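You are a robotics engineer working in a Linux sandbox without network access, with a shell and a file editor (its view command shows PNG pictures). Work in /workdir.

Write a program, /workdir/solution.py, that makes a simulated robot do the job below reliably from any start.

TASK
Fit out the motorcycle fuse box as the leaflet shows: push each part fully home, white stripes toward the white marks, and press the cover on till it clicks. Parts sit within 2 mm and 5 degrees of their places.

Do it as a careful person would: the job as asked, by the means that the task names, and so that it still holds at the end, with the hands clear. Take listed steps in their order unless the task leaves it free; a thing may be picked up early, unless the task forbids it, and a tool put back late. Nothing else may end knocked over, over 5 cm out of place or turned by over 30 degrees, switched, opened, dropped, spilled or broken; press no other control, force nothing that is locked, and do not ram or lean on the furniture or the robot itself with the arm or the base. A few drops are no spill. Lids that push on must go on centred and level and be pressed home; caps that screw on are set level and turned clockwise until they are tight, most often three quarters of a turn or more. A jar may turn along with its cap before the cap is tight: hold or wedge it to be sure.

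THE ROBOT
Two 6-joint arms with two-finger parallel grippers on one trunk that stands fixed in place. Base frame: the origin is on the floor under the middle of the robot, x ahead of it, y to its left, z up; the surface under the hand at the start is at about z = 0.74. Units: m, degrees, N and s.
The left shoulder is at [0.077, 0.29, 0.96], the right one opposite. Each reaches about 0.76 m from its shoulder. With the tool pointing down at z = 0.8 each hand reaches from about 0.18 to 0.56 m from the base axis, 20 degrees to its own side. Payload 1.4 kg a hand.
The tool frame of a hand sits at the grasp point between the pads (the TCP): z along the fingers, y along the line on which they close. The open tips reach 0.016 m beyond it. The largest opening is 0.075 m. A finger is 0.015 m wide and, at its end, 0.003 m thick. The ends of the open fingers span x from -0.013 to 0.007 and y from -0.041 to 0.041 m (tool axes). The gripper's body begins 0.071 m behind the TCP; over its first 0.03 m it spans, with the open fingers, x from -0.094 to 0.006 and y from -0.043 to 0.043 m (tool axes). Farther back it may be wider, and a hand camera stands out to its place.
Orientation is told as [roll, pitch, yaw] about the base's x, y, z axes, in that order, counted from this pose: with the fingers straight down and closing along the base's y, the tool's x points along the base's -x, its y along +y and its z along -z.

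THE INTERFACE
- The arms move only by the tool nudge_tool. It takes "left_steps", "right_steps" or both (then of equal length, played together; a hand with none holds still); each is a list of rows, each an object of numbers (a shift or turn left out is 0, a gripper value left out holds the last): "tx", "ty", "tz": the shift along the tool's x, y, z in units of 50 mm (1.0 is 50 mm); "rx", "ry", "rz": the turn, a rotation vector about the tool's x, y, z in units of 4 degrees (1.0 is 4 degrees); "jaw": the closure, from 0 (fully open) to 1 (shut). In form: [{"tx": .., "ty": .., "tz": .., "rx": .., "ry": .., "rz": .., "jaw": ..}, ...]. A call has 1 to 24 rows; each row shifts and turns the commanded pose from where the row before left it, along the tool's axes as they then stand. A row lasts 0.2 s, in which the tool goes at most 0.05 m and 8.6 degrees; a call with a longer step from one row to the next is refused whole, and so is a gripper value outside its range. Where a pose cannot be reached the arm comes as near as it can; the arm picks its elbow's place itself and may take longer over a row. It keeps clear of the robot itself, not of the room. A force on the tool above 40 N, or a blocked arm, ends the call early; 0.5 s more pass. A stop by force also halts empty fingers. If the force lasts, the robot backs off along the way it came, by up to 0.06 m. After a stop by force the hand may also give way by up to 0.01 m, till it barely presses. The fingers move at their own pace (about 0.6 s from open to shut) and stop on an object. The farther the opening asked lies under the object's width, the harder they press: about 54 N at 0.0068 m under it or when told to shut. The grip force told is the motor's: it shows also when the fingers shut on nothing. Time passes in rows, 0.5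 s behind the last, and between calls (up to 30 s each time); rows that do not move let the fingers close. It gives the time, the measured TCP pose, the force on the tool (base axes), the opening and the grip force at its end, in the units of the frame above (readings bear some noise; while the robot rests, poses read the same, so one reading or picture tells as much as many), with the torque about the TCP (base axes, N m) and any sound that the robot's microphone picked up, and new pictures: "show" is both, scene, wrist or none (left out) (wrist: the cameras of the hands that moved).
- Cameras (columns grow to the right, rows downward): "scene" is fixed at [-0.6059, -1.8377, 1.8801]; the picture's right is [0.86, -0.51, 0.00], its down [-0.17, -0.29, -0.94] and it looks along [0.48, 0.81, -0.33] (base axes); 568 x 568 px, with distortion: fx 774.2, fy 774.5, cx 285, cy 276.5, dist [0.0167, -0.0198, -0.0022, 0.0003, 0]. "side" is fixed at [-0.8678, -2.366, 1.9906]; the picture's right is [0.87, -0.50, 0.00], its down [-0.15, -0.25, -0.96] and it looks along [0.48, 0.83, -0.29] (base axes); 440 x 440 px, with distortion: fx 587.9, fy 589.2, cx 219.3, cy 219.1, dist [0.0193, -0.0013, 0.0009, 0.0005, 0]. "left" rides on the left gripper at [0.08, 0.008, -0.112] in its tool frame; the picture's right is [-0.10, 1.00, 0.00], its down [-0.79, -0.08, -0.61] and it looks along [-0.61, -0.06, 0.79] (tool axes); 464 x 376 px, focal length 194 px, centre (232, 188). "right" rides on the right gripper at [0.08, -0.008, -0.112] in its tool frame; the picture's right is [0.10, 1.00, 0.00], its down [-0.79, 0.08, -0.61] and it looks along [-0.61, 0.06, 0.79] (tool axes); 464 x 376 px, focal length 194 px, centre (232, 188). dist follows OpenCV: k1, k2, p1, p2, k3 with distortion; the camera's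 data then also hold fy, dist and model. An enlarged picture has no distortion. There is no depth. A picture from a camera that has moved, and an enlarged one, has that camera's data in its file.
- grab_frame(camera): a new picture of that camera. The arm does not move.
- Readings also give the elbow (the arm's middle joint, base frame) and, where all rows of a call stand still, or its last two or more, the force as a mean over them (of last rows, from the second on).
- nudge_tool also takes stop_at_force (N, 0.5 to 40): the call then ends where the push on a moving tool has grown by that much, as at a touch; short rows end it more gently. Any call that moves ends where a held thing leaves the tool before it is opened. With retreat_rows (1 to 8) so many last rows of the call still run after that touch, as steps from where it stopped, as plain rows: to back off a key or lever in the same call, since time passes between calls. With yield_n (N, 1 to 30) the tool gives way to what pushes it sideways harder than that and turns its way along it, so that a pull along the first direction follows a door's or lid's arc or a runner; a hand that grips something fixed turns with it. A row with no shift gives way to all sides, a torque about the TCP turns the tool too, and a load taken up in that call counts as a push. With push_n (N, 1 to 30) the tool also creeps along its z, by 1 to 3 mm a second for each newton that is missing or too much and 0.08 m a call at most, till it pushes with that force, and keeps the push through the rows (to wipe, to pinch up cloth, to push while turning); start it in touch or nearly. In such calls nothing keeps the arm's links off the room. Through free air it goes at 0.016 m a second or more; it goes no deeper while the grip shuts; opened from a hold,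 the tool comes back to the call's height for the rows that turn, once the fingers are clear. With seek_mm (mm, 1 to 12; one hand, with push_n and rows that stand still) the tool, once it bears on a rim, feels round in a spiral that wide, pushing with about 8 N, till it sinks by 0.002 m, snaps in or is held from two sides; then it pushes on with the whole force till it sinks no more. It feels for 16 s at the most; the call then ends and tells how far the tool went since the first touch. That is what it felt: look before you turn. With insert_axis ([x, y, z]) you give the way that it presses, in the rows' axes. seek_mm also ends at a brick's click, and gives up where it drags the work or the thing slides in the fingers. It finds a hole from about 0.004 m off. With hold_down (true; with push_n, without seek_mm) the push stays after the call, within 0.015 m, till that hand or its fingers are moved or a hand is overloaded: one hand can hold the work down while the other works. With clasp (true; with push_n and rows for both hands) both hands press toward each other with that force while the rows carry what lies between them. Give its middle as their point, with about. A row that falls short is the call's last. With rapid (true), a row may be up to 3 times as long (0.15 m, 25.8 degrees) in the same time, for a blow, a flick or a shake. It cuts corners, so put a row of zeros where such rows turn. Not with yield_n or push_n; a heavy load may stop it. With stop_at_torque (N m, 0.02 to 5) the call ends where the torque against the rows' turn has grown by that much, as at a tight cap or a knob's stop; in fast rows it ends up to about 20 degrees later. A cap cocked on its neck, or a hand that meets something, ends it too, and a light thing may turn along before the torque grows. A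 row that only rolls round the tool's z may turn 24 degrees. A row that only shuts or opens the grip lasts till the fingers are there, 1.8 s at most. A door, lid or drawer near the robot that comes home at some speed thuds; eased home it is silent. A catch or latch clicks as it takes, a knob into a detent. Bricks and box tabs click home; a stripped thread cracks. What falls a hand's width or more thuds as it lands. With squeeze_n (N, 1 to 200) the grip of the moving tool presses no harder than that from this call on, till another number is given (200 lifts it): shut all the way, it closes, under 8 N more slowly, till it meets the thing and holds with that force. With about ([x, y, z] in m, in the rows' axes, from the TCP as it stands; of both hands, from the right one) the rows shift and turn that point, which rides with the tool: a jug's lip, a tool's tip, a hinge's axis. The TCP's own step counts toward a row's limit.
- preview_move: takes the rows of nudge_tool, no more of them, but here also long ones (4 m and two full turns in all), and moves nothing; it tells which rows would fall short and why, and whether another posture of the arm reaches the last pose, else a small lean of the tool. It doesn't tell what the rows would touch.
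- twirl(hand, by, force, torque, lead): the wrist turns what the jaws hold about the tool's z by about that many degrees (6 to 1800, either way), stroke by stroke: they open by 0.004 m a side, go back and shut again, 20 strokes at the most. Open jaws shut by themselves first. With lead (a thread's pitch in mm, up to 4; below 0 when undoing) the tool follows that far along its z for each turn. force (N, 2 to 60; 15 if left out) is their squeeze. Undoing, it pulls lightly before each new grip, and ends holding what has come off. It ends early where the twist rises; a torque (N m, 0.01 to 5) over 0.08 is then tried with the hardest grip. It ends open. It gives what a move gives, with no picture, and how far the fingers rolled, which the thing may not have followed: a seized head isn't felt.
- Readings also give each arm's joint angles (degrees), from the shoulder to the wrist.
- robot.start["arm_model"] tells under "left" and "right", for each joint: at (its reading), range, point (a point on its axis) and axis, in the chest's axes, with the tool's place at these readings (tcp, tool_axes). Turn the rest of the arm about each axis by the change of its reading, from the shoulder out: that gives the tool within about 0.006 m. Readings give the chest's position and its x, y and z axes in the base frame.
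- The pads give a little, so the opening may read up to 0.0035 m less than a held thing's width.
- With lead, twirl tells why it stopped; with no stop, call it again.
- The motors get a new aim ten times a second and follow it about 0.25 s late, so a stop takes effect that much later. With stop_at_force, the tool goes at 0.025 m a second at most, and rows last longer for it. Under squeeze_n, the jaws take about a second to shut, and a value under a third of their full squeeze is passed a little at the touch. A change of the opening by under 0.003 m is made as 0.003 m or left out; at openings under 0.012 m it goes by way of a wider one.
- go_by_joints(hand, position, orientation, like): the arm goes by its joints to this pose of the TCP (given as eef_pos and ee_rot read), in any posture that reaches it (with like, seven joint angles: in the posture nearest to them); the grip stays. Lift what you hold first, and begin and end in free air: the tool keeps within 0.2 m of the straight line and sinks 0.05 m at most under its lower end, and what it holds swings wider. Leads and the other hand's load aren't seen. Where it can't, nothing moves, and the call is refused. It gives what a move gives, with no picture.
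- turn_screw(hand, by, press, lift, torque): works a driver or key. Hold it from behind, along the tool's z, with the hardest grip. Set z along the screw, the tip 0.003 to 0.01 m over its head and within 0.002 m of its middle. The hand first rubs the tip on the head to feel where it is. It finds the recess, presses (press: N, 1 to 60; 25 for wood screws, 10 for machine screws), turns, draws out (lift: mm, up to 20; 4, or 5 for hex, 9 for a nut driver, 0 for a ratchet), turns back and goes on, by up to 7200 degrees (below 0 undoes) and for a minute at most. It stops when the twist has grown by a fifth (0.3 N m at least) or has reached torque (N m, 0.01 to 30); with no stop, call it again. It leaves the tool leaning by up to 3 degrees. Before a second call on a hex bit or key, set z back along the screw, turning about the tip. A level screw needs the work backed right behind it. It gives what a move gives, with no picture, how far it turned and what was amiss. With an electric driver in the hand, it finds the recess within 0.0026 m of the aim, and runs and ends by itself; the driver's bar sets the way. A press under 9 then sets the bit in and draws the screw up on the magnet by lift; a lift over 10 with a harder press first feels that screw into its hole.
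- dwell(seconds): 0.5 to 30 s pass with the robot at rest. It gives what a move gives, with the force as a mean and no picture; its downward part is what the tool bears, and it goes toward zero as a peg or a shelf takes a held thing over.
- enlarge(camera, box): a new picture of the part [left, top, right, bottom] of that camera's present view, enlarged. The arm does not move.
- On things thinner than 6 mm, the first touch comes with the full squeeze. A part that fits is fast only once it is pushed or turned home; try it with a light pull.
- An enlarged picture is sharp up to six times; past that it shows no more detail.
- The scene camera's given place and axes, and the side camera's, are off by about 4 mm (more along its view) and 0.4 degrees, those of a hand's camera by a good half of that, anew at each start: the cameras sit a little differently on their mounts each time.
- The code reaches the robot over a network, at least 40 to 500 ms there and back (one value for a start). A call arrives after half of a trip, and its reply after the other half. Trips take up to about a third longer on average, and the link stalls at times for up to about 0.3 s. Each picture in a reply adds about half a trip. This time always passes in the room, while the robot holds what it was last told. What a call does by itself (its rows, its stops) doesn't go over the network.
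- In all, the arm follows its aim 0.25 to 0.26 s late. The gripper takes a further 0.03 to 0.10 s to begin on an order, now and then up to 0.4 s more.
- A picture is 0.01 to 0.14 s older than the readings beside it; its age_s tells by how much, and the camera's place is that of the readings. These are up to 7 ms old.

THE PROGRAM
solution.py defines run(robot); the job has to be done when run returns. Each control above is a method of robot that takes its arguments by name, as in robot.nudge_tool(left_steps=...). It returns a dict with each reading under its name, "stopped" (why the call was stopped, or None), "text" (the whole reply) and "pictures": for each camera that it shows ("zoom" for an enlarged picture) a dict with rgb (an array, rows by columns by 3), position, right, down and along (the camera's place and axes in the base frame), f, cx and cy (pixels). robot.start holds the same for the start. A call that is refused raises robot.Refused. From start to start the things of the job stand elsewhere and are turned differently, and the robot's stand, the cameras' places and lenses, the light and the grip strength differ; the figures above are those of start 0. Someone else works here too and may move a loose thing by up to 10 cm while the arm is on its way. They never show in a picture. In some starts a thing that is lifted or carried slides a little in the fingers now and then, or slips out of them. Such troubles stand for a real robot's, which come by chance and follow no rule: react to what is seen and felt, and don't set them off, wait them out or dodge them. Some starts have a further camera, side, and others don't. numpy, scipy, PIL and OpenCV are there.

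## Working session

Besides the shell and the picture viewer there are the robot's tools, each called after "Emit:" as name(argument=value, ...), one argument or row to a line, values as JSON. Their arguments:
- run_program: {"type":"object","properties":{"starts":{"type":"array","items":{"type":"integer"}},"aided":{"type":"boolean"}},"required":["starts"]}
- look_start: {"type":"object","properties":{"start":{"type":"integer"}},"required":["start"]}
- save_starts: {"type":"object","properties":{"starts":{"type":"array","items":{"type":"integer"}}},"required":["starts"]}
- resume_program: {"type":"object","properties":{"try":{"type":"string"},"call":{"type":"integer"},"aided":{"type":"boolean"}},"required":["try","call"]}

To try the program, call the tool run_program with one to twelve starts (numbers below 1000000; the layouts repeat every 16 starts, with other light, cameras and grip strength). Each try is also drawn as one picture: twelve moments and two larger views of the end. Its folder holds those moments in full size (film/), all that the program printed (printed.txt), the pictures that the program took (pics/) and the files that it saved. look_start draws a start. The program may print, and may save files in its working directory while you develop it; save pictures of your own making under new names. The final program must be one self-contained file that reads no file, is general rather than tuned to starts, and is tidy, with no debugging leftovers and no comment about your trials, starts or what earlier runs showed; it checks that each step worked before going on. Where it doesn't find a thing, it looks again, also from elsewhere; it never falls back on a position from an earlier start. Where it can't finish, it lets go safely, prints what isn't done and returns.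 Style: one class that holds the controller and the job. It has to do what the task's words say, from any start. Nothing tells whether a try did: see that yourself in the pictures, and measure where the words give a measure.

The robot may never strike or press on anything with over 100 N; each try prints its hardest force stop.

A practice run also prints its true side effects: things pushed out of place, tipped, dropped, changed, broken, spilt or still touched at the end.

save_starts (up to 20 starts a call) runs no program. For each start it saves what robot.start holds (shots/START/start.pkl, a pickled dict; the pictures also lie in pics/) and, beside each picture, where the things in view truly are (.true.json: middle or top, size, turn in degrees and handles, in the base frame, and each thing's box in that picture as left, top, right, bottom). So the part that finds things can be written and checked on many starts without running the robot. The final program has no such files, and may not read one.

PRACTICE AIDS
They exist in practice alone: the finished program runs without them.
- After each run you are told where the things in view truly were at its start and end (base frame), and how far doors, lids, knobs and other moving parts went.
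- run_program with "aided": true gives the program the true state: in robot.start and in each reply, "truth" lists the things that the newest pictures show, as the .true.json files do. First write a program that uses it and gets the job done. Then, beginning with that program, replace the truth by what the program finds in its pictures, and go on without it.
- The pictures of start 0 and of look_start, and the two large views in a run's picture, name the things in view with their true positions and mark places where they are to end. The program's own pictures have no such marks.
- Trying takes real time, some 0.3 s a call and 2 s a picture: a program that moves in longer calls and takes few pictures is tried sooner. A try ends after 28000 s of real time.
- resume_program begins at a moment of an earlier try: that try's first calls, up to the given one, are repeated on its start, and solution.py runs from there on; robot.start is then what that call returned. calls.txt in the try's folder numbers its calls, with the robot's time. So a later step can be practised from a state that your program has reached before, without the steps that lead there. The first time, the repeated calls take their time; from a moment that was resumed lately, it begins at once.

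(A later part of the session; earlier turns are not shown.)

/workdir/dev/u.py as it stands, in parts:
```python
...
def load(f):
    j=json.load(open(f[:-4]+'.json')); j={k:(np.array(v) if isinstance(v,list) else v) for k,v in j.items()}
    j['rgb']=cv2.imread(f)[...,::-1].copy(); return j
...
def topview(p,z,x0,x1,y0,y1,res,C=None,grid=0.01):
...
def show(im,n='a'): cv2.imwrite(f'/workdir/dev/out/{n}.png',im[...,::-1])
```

```bash
cd /workdir; ls -d runs/007_* runs/008_*; cat dev/e4.py 2>/dev/null | head -50; grep -l "survey" dev/*.py; python3 - <<'E'
import pickle,glob
d=pickle.load(open(sorted(glob.glob('runs/008_*/set.pkl'))[0],'rb'))
print(type(d), d.keys() if isinstance(d,dict) else len(d))
P=d['pics'] if isinstance(d,dict) else d
for p in P: print({k:(v if not hasattr(v,'shape') else v.shape) for k,v in p.items() if k in('kind','rgb','f','hand','cx','cy')})
print(P[0].keys())
E
```

```text
runs/007_start11
runs/007_start4
runs/008_start16
runs/008_start17
runs/008_start18
runs/008_start19
runs/008_start21
runs/008_start22
runs/008_start23
runs/008_start24
runs/008_start25
runs/008_start26
runs/008_start28
runs/008_start29
import json
def lookpose(b,h,p,dist,off=16):
    X=b.campose(h)
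    az=np.arctan2(p[1]-0.3*SIDE[h],p[0]-0.06)
    d=np.array([-np.sin(np.radians(off)),0,np.cos(np.radians(off))]); loc=X[:3,3]*[1,0,1]+dist*d
    for th in range(-15,50,3):
        R=Rz(az)@Ry(-np.radians(th))@R0; M=T(R,p-R@loc); q=ik(h,M)
        if ok(q,0.05) and q[2]>np.radians(-55): return M
def run(robot):
    b=B(robot); th={}
    for t in robot.start['truth']: th[(t['name'],tuple(t['centre']))]=t
    home={h:T(rpy([0,0,0]),[0.28,0.33*SIDE[h],1.0]) for h in SIDE}
    for h in SIDE: b.move(h,home[h],step=0.045)
    meta=[]; pics=[]
    def keep(p,**k):
        p=dict(p); p.update(k); p['q']=b.q(k['h']); p['pose']=b.pose(k['h']); pics.append(p)
    for h in SIDE:
        for y,pit in ((0.33,-5),(0.33,-25),(0.05,-25),(0.05,-5)):
            b.move(h,T(rpy([0,pit,0]),[0.33,y*SIDE[h],0.98]),step=0.045,jaw=0)
            keep(b.zoom(h,[0,0,464,376]),h=h,kind='survey')
            keep(b.zoom(h,[0,0,232,188]),h=h,kind='survey');r=robot.enlarge(camera=h,box=[232,0,464,188]); keep(r['pictures']['zoom'],h=h,kind='survey')
            for t in r['truth']: th[(t['name'],tuple(t['centre']))]=t
        b.move(h,home[h],step=0.045)
    hold=[t for t in th.values() if 'holder' in t['name']][0]
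    c=np.array(hold['centre'])+([0.015,-0.28,0.02] if 'fuse' in hold['name'] else [0.005,0.28,0.02])
    for h in SIDE:
        ts=[t for t in th.values() if (t['centre'][1]>0)==(h=='left') and 'holder' not in t['name'] and 'leaflet' not in t['name']]
        for t in sorted(ts,key=lambda t:t['centre'][1]):
            p=np.array(t['centre']); M=lookpose(b,h,p,0.21)
            if M is None: print('no look',t); continue
            b.move(h,M,step=0.045,pad=1)
            keep(b.wzoom(h,p,260 if 'cover' in t['name'] else 116),h=h,kind='part',truth=t)
        for dx,dy,dist in ((0,0,0.25),(-0.03,0.04,0.19),(0.03,-0.04,0.19)):
            M=lookpose(b,h,c+[dx,dy,0],dist)
            if M is None: continue
            b.move(h,M,step=0.045,pad=1); keep(b.wzoom(h,c+[dx,dy,0],240 if dist>0.2 else 170),h=h,kind='box',box=c)
        b.move(h,home[h],step=0.045)
    pickle.dump(dict(pics=pics,truth=list(th.values()),box=c),open('set.pkl','wb'))
dev/e4.py
<class 'dict'> dict_keys(['pics', 'truth', 'box'])
{'f': 194.5, 'cx': 232.0, 'cy': 188.0, 'rgb': (376, 464, 3), 'kind': 'survey'}
{'f': 389.1, 'cx': 464.0, 'cy': 376.0, 'rgb': (376, 464, 3), 'kind': 'survey'}
{'f': 389.1, 'cx': 0.0, 'cy': 376.0, 'rgb': (376, 464, 3), 'kind': 'survey'}
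{'f': 194.5, 'cx': 232.0, 'cy': 188.0, 'rgb': (376, 464, 3), 'kind': 'survey'}
{'f': 389.1, 'cx': 464.0, 'cy': 376.0, 'rgb': (376, 464, 3), 'kind': 'survey'}
{'f': 389.1, 'cx': 0.0, 'cy': 376.0, 'rgb': (376, 464, 3), 'kind': 'survey'}
{'f': 194.5, 'cx': 232.0, 'cy': 188.0, 'rgb': (376, 464, 3), 'kind': 'survey'}
{'f': 389.1, 'cx': 464.0, 'cy': 376.0, 'rgb': (376, 464, 3), 'kind': 'survey'}
{'f': 389.1, 'cx': 0.0, 'cy': 376.0, 'rgb': (376, 464, 3), 'kind': 'survey'}
{'f': 194.5, 'cx': 232.0, 'cy': 188.0, 'rgb': (376, 464, 3), 'kind': 'survey'}
{'f': 389.1, 'cx': 464.0, 'cy': 376.0, 'rgb': (376, 464, 3), 'kind': 'survey'}
{'f': 389.1, 'cx': 0.0, 'cy': 376.0, 'rgb': (376, 464, 3), 'kind': 'survey'}
{'f': 194.5, 'cx': 232.0, 'cy': 188.0, 'rgb': (376, 464, 3), 'kind': 'survey'}
{'f': 389.1, 'cx': 464.0, 'cy': 376.0, 'rgb': (376, 464, 3), 'kind': 'survey'}
{'f': 389.1, 'cx': 0.0, 'cy': 376.0, 'rgb': (376, 464, 3), 'kind': 'survey'}
{'f': 194.5, 'cx': 232.0, 'cy': 188.0, 'rgb': (376, 464, 3), 'kind': 'survey'}
{'f': 389.1, 'cx': 464.0, 'cy': 376.0, 'rgb': (376, 464, 3), 'kind': 'survey'}
{'f': 389.1, 'cx': 0.0, 'cy': 376.0, 'rgb': (376, 464, 3), 'kind': 'survey'}
{'f': 194.5, 'cx': 232.0, 'cy': 188.0, 'rgb': (376, 464, 3), 'kind': 'survey'}
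{'f': 389.1, 'cx': 464.0, 'cy': 376.0, 'rgb': (376, 464, 3), 'kind': 'survey'}
{'f': 389.1, 'cx': 0.0, 'cy': 376.0, 'rgb': (376, 464, 3), 'kind': 'survey'}
{'f': 194.5, 'cx': 232.0, 'cy': 188.0, 'rgb': (376, 464, 3), 'kind': 'survey'}
{'f': 389.1, 'cx': 464.0, 'cy': 376.0, 'rgb': (376, 464, 3), 'kind': 'survey'}
{'f': 389.1, 'cx': 0.0, 'cy': 376.0, 'rgb': (376, 464, 3), 'kind': 'survey'}
{'f': 778.2, 'cx': 248.0, 'cy': 510.8, 'rgb': (376, 464, 3), 'kind': 'part'}
{'f': 778.2, 'cx': 242.4, 'cy': 476.4, 'rgb': (376, 464, 3), 'kind': 'part'}
{'f': 778.2, 'cx': 248.0, 'cy': 514.8, 'rgb': (376, 464, 3), 'kind': 'part'}
{'f': 778.2, 'cx': 248.0, 'cy': 495.2, 'rgb': (376, 464, 3), 'kind': 'part'}
{'f': 778.2, 'cx': 244.0, 'cy': 500.8, 'rgb': (376, 464, 3), 'kind': 'part'}
{'f': 778.2, 'cx': 236.4, 'cy': 507.2, 'rgb': (376, 464, 3), 'kind': 'part'}
{'f': 778.2, 'cx': 247.2, 'cy': 507.2, 'rgb': (376, 464, 3), 'kind': 'part'}
{'f': 376.1, 'cx': 230.3, 'cy': 332.9, 'rgb': (376, 464, 3), 'kind': 'box'}
{'f': 530.8, 'cx': 233.1, 'cy': 401.4, 'rgb': (376, 464, 3), 'kind': 'box'}
{'f': 530.8, 'cx': 233.9, 'cy': 399.2, 'rgb': (376, 464, 3), 'kind': 'box'}
{'f': 778.2, 'cx': 219.2, 'cy': 505.6, 'rgb': (376, 464, 3), 'kind': 'part'}
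{'f': 778.2, 'cx': 224.0, 'cy': 507.6, 'rgb': (376, 464, 3), 'kind': 'part'}
{'f': 778.2, 'cx': 212.0, 'cy': 514.0, 'rgb': (376, 464, 3), 'kind': 'part'}
{'f': 347.2, 'cx': 231.1, 'cy': 319.9, 'rgb': (376, 464, 3), 'kind': 'part'}
{'f': 778.2, 'cx': 228.0, 'cy': 506.4, 'rgb': (376, 464, 3), 'kind': 'part'}
{'f': 376.1, 'cx': 224.1, 'cy': 328.1, 'rgb': (376, 464, 3), 'kind': 'box'}
{'f': 531.0, 'cx': 215.9, 'cy': 400.2, 'rgb': (376, 464, 3), 'kind': 'box'}
{'f': 530.8, 'cx': 218.1, 'cy': 419.1, 'rgb': (376, 464, 3), 'kind': 'box'}
dict_keys(['position', 'right', 'down', 'along', 'f', 'cx', 'cy', 'age_s', 'rgb', 'h', 'kind', 'q', 'pose'])
```

```bash
cd /workdir; python3 - <<'E'
import pickle,glob,cv2,numpy as np
ims=[]
for f in sorted(glob.glob('runs/00[78]_*/set.pkl'))[:12]:
    d=pickle.load(open(f,'rb')); P=[p for p in d['pics'] if p['kind']=='survey' and p['f']<250]
    ims.append(P[1 if len(ims)%2 else 6]['rgb'])
M=np.vstack([np.hstack(ims[i:i+4]) for i in range(0,12,4)])
cv2.imwrite('dev/out/a.png',M[...,::-1])
E
```

```text
(no output)
```

View /workdir/dev/out/a.png

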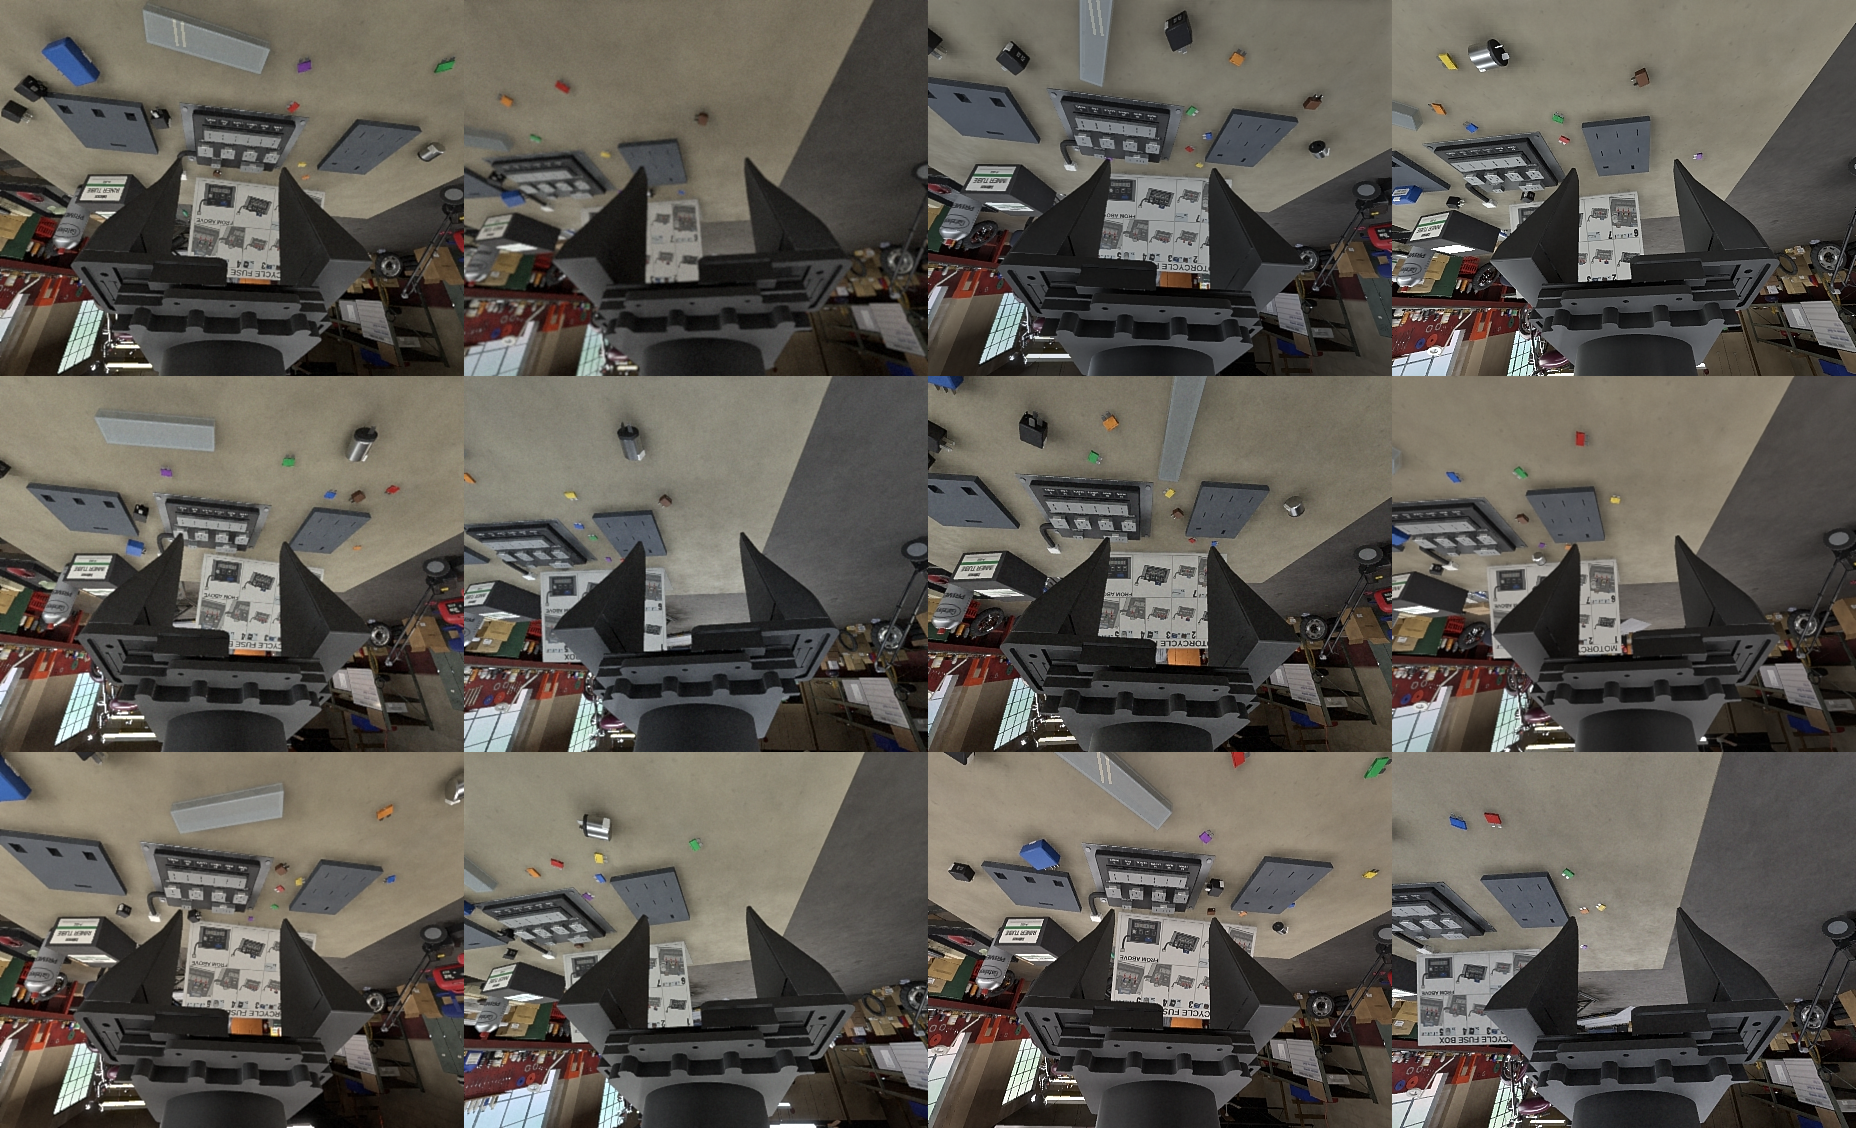

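```bash
cd /workdir; cat > dev/t30.py <<'E'
from u import *
LAY=pickle.load(open('dev/out/layouts.pkl','rb'))
P=np.array([t['centre'] for L in LAY for t in L if 'holder' not in t['name'] and 'leaf' not in t['name']]); print(P.min(0),P.max(0))
for k,L in enumerate(LAY):
    H=[t for t in L if 'holder' in t['name']]
    far=[(t['name'][:9],t['centre'][:2]) for t in L if 'holder' not in t['name'] and np.hypot(t['centre'][0]-.06,abs(t['centre'][1])-.3)>0.63]
    odd=[(t['name'][:9],t['centre'],t['tilt']) for t in L if 'holder' not in t['name'] and ((abs(t['tilt']-89)>4 and 'cover' not in t['name']) or ('cover' in t['name'] and t['tilt']>3))]
    print(k,len(L),[t['centre'][:2] for t in H],far,odd)
ims=[]
for f in sorted(glob.glob('runs/00[78]_*/set.pkl'))[:8]:
    d=pickle.load(open(f,'rb')); S=[p for p in d['pics'] if p['kind']=='survey' and p['f']<250]
    ims.append(topview(S[5],0.74,0.25,1.0,-0.75,0.15,0.002,grid=0.1))
show(np.vstack([np.hstack(ims[i:i+4]) for i in (0,4)]))
E
python3 dev/t30.py
```

```text
Traceback (most recent call last):
  File "/workdir/dev/t30.py", line 3, in <module>
    P=np.array([t['centre'] for L in LAY for t in L if 'holder' not in t['name'] and 'leaf' not in t['name']]); print(P.min(0),P.max(0))
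                                                  ^
TypeError: 'int' object is not iterable
```

View /workdir/dev/out/a.png

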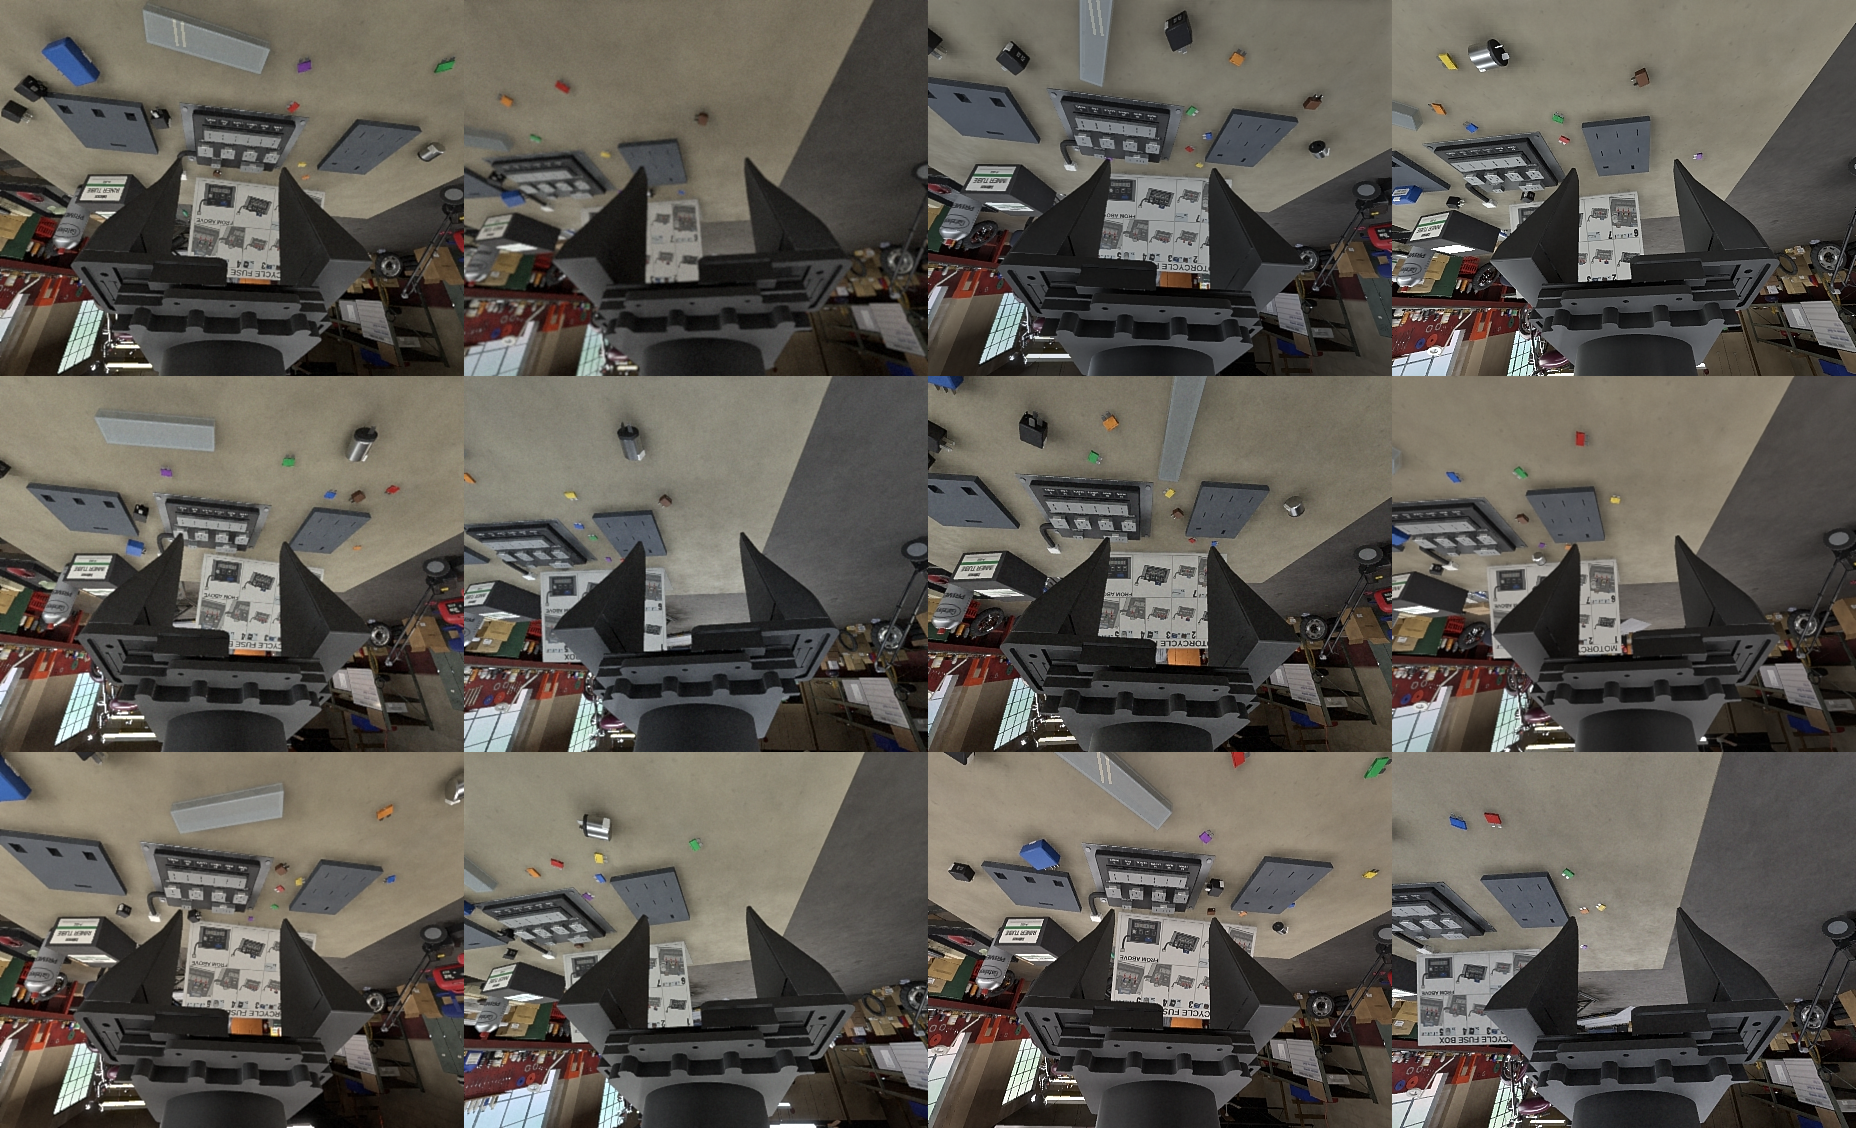

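```bash
cd /workdir; sed -i "s/^LAY=pickle.load(open('dev\/out\/layouts.pkl','rb'))/LAY=pickle.load(open('dev\/out\/layouts.pkl','rb')); LAY=[LAY[k] for k in range(16)]/" dev/t30.py; python3 dev/t30.py
```

```text
[ 0.245 -0.549  0.742] [0.764 0.494 0.772]
0 14 [[0.535, 0.16], [0.545, -0.4]] [] []
1 15 [[0.545, -0.25], [0.535, 0.31]] [('black rel', [0.686, -0.206]), ('black rel', [0.689, 0.013])] [('ignition ', [0.59, -0.25, 0.772], 0)]
2 15 [[0.585, 0.21], [0.595, -0.35]] [('yellow bl', [0.706, 0.176]), ('ignition ', [0.737, -0.292])] []
3 15 [[0.595, -0.4], [0.585, 0.16]] [('red blade', [0.704, 0.081]), ('purple bl', [0.691, 0.037])] []
4 15 [[0.585, 0.21], [0.595, -0.35]] [('purple bl', [0.708, 0.065]), ('flasher c', [0.706, 0.151]), ('blue blad', [0.73, 0.25])] [('black rel', [0.573, -0.207, 0.756], 94), ('ignition ', [0.674, -0.249, 0.759], 58)]
5 15 [[0.535, 0.11], [0.545, -0.45]] [] []
6 15 [[0.545, -0.35], [0.535, 0.21]] [('black rel', [0.727, -0.275]), ('flasher c', [0.695, 0.07])] []
7 15 [[0.535, 0.21], [0.545, -0.35]] [('purple bl', [0.691, 0.062]), ('black rel', [0.682, -0.103])] []
8 15 [[0.535, 0.21], [0.545, -0.35]] [('brown dio', [0.686, -0.091])] [('ignition ', [0.445, -0.205, 0.754], 95)]
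9 15 [[0.535, 0.21], [0.609, -0.335]] [] []
10 15 [[0.545, -0.45], [0.535, 0.11]] [('brown dio', [0.701, 0.114]), ('purple bl', [0.749, 0.174])] []
11 15 [[0.535, 0.26], [0.545, -0.3]] [('blue blad', [0.682, 0.123]), ('brown dio', [0.688, -0.065])] []
12 15 [[0.535, 0.21], [0.545, -0.35]] [('black rel', [0.704, -0.309]), ('green bla', [0.677, 0.136])] []
13 15 [[0.545, -0.25], [0.535, 0.31]] [('purple bl', [0.668, -0.038]), ('black rel', [0.764, -0.064])] []
14 15 [[0.535, 0.31], [0.545, -0.25]] [('black rel', [0.67, -0.011])] []
15 13 [[0.585, 0.26], [0.595, -0.3]] [('black rel', [0.743, -0.382]), ('black rel', [0.756, -0.317]), ('ignition ', [0.715, -0.227])] []
```

View /workdir/dev/out/a.png

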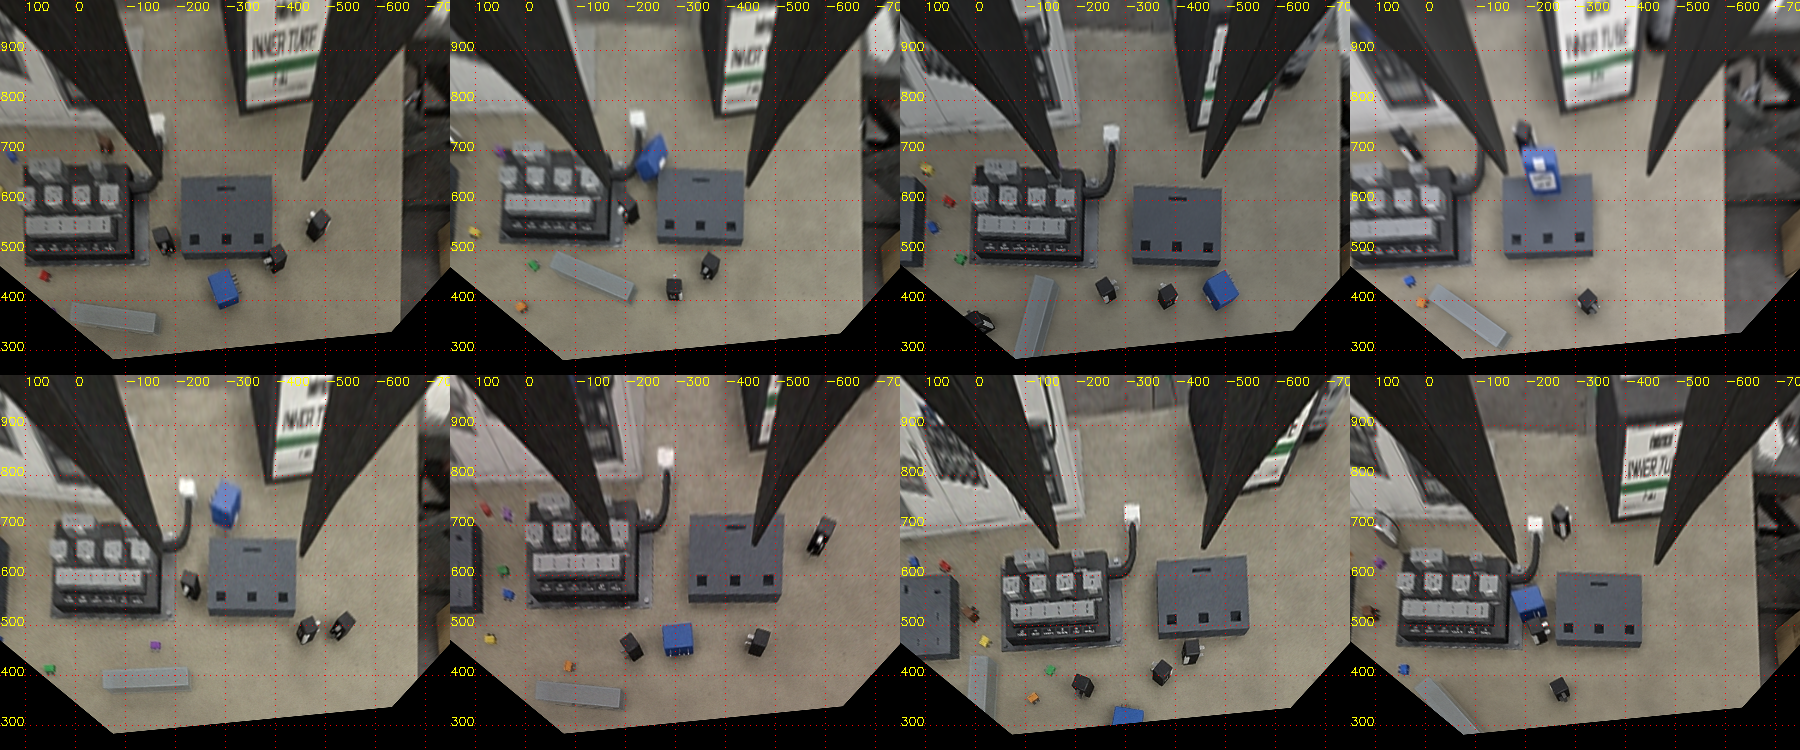

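```bash
cd /workdir; python3 - <<'E'
import pickle,cv2,numpy as np
G=pickle.load(open('dev/out/parts.pkl','rb')); print(G.keys()); P=G['cover']
print(P[0].keys(), P[0]['truth'])
ims=[cv2.resize(p['rgb'],None,fx=1.3,fy=1.3,interpolation=cv2.INTER_CUBIC) for p in P[:6]]
cv2.imwrite('dev/out/a.png',np.vstack([np.hstack(ims[i:i+3]) for i in (0,3)])[...,::-1])
E
sed -n 1,60p dev/partm.py; cat dev/ba.py | head -60
```

```text
dict_keys(['fuse', 'can', 'relay', 'module', 'cover', 'diode'])
dict_keys(['position', 'right', 'down', 'along', 'f', 'cx', 'cy', 'age_s', 'rgb', 'h', 'kind', 'truth', 'q', 'pose', 'set']) {'name': 'clear fuse cover', 'centre': [0.353, -0.089, 0.752], 'size': [0.159, 0.035, 0.024], 'yaw': -98.0, 'tilt': 0, 'foot_top_z': [0.74, 0.764]}
def blade(x,y,along,width,length,taper=1.5,thick=0.8):
    pts=[]
    for z,w,t in ((0,width,thick),(taper-length,width,thick),(-length,width-1.6,0.3)):
        pts+=[(x+a*(w if along else t)/2,y+b*(t if along else w)/2,z) for a in (-1,1) for b in (-1,1)]
    return piece(pts,'metal')
def fusem(P,paint):
    g=Record(**P)
    return shape([block(around(0,g.w),around(0,g.t),(0,g.h1+0.5),paint,g.b),block(around(0,g.hw),around(0,g.ht),(g.h1,g.h),paint,g.b2)]+[blade(s*g.px,0,1,g.pw,g.pl) for s in (1,-1)])
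def relaym(P,paint='black'):
    g=Record(**P)
    return shape([block(around(0,g.wx),around(0,g.wy),(0,g.h),paint,g.b),block((g.sx0,g.sx1),around(0,g.sy),(g.sz0,g.sz1),'white'),blade(g.r1,0,0,g.pw,g.pl),blade(g.r3,0,1,g.pw,g.pl)]+[blade(g.r0,s*g.r2,1,g.pw,g.pl) for s in (1,-1)])
def modulem(P,paint='blue'):
    g=Record(**P)
    return shape([block(around(0,g.wx),around(0,g.wy),(0,g.h),paint,g.b),block((g.sx0,g.sx1),around(0,g.sy),(g.sz0,g.sz1),'white')]+[blade(g.m0,m,1,g.pw,g.pl) for m in (g.m1,g.m2,g.m3,g.m4)])
def diodem(P,paint='brown'):
    g=Record(**P)
    return shape([block(around(0,g.wx),around(0,g.wy),(0,g.h),paint,g.b)]+[blade(0,s*g.d1,1,g.pw,g.pl) for s in (1,-1)])
def canm(P,paint='can'):
    g=Record(**P)
    return shape([drum([(g.r-g.b,g.h1),(g.r,g.h1+g.b),(g.r,g.h-g.b),(g.r-g.b,g.h)],paint),drum([(g.r0,0),(g.r0,g.h0)],'black'),block((g.sx0,g.sx1),around(0,g.sy),(g.sz0,g.sz1),'white'),blade(g.f1,0,0,g.pw,g.pl),blade(g.f2,0,1,g.pw,g.pl)])
PM=dict(fuse=(fusem,dict(w=18.3,t=4.6,h1=10.4,h=12.4,hw=19.1,ht=5.4,b=0.4,b2=0.4,px=4.6,pw=5.2,pl=6.8)),
 relay=(relaym,dict(wx=28.,wy=28.,h=26.,b=1.5,sx0=-14.4,sx1=-10.,sy=16.,sz0=18.,sz1=26.4,r0=0.,r1=8.,r2=8.5,r3=-7.,pw=6.3,pl=10.)),
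 module=(modulem,dict(wx=24.,wy=54.,h=42.,b=2.,sx0=-12.4,sx1=-8,sy=16.,sz0=34.,sz1=42.4,m0=2.,m1=17.,m2=9.,m3=1.,m4=-16.,pw=6.3,pl=10.)),
 diode=(diodem,dict(wx=13.,wy=20.,h=17.,b=1.,d1=5.,pw=6.3,pl=8.)),
 can=(canm,dict(r=14.4,r0=15.,h0=3.5,h1=3.5,h=34.,b=1.3,sx0=-14.9,sx1=-10.5,sy=16.,sz0=26.,sz1=34.4,f1=6.,f2=-5.,pw=6.3,pl=10.)))
for k,c in dict(red=(.7,-.5,-.3),green=(-.6,.7,-.2),blue=(-.55,-.1,.65),orange=(.65,-.1,-.6),yellow=(.4,.35,-.75),purple=(.25,-.75,.5),brown=(.6,-1.1,0.1),black=(-.33,-.33,-.33),white=(.4,.3,.25)).items(): CONTRAST[k]=np.array(c,np.float32)
def rests(kind,body):
    ups={'fuse':[EY],'diode':[EX,EY],'relay':[EX,EY,-EX,-EY],'module':[EX,-EX],'can':[np.array([np.cos(a),np.sin(a),0]) for a in np.arange(12)*np.pi/6]}[kind]
    return [frame(np.cross(u,EZ),u).T for u in ups]
def evidence(r): return sum(h-0.45*c for h,c in r.by_paint.values())
def ba(model,P,obs,free,iters=4,reach=3,prior=None,spacing=5,sig=1.0,verbose=True):
    """obs: list of dict(views,pose,[prior,expected]); refines params"""
    P=dict(P); P0=dict(P)
    for it in range(iters):
        Bm=model(P); eps=2e-3; Bs=[model({**P,k:P[k]+eps}) for k in free]
        H=np.eye(len(free))/sig**2; g=np.array([P0[k]-P[k] for k in free])/sig**2; res=[]
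        for o in obs:
            pr=o.get('prior',belief(20,5)); r=fit_edges(Bm,o['pose'],o['views'],pr,o.get('expected'),reaches=(reach,2)); o['pose']=r.pose; o['support']=r.support
            Js,Ks,es,ws=[],[],[],[]
            for v in o['views']:
                l=outline(Bm,r.pose,v,spacing)
                if l is None: continue
                ls=[outline(b,r.pose,v,spacing) for b in Bs]
                if any(x is None or len(x.local)!=len(l.local) or np.abs(x.pixels-l.pixels).max()>0.2 for x in ls): continue
                e,s=find_edges(v,l,reach)
                Ks.append(np.array([((x.pixels-l.pixels)*l.normals).sum(1)/eps for x in ls]).T); Js.append(pixel_slopes(v,l,r.pose)); es.append(e)
                ws.append(l.weights*(s.clip(0,0.12)/0.12)**2/(1+(e/(0.4*reach))**2)**2)
            if not Js: continue
            J,K,e,w=map(np.concatenate,(Js,Ks,es,ws)); A=np.linalg.inv((J.T*w)@J+pr); KJ=(K.T*w)@J
            gp=J.T@(w*e)+(pr@twist_to(r.pose,o['expected']) if 'expected' in o else 0)
            H+=(K.T*w)@K-KJ@A@KJ.T; g+=K.T@(w*e)-KJ@A@gp; res.append(np.sqrt((w*e*e).sum()/w.sum()))
        d=np.linalg.solve(H,g)
        for k,x in zip(free,d): P[k]+=x
        if verbose: print(it,len(res),'rms %.3f'%np.mean(res),'sup %.3f'%np.mean([o['support'] for o in obs]))
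    print(', '.join('%s=%.2f(%.2f)'%(k,P[k],s) for k,s in zip(free,np.sqrt(np.diag(np.linalg.inv(H))))))
    return P
```

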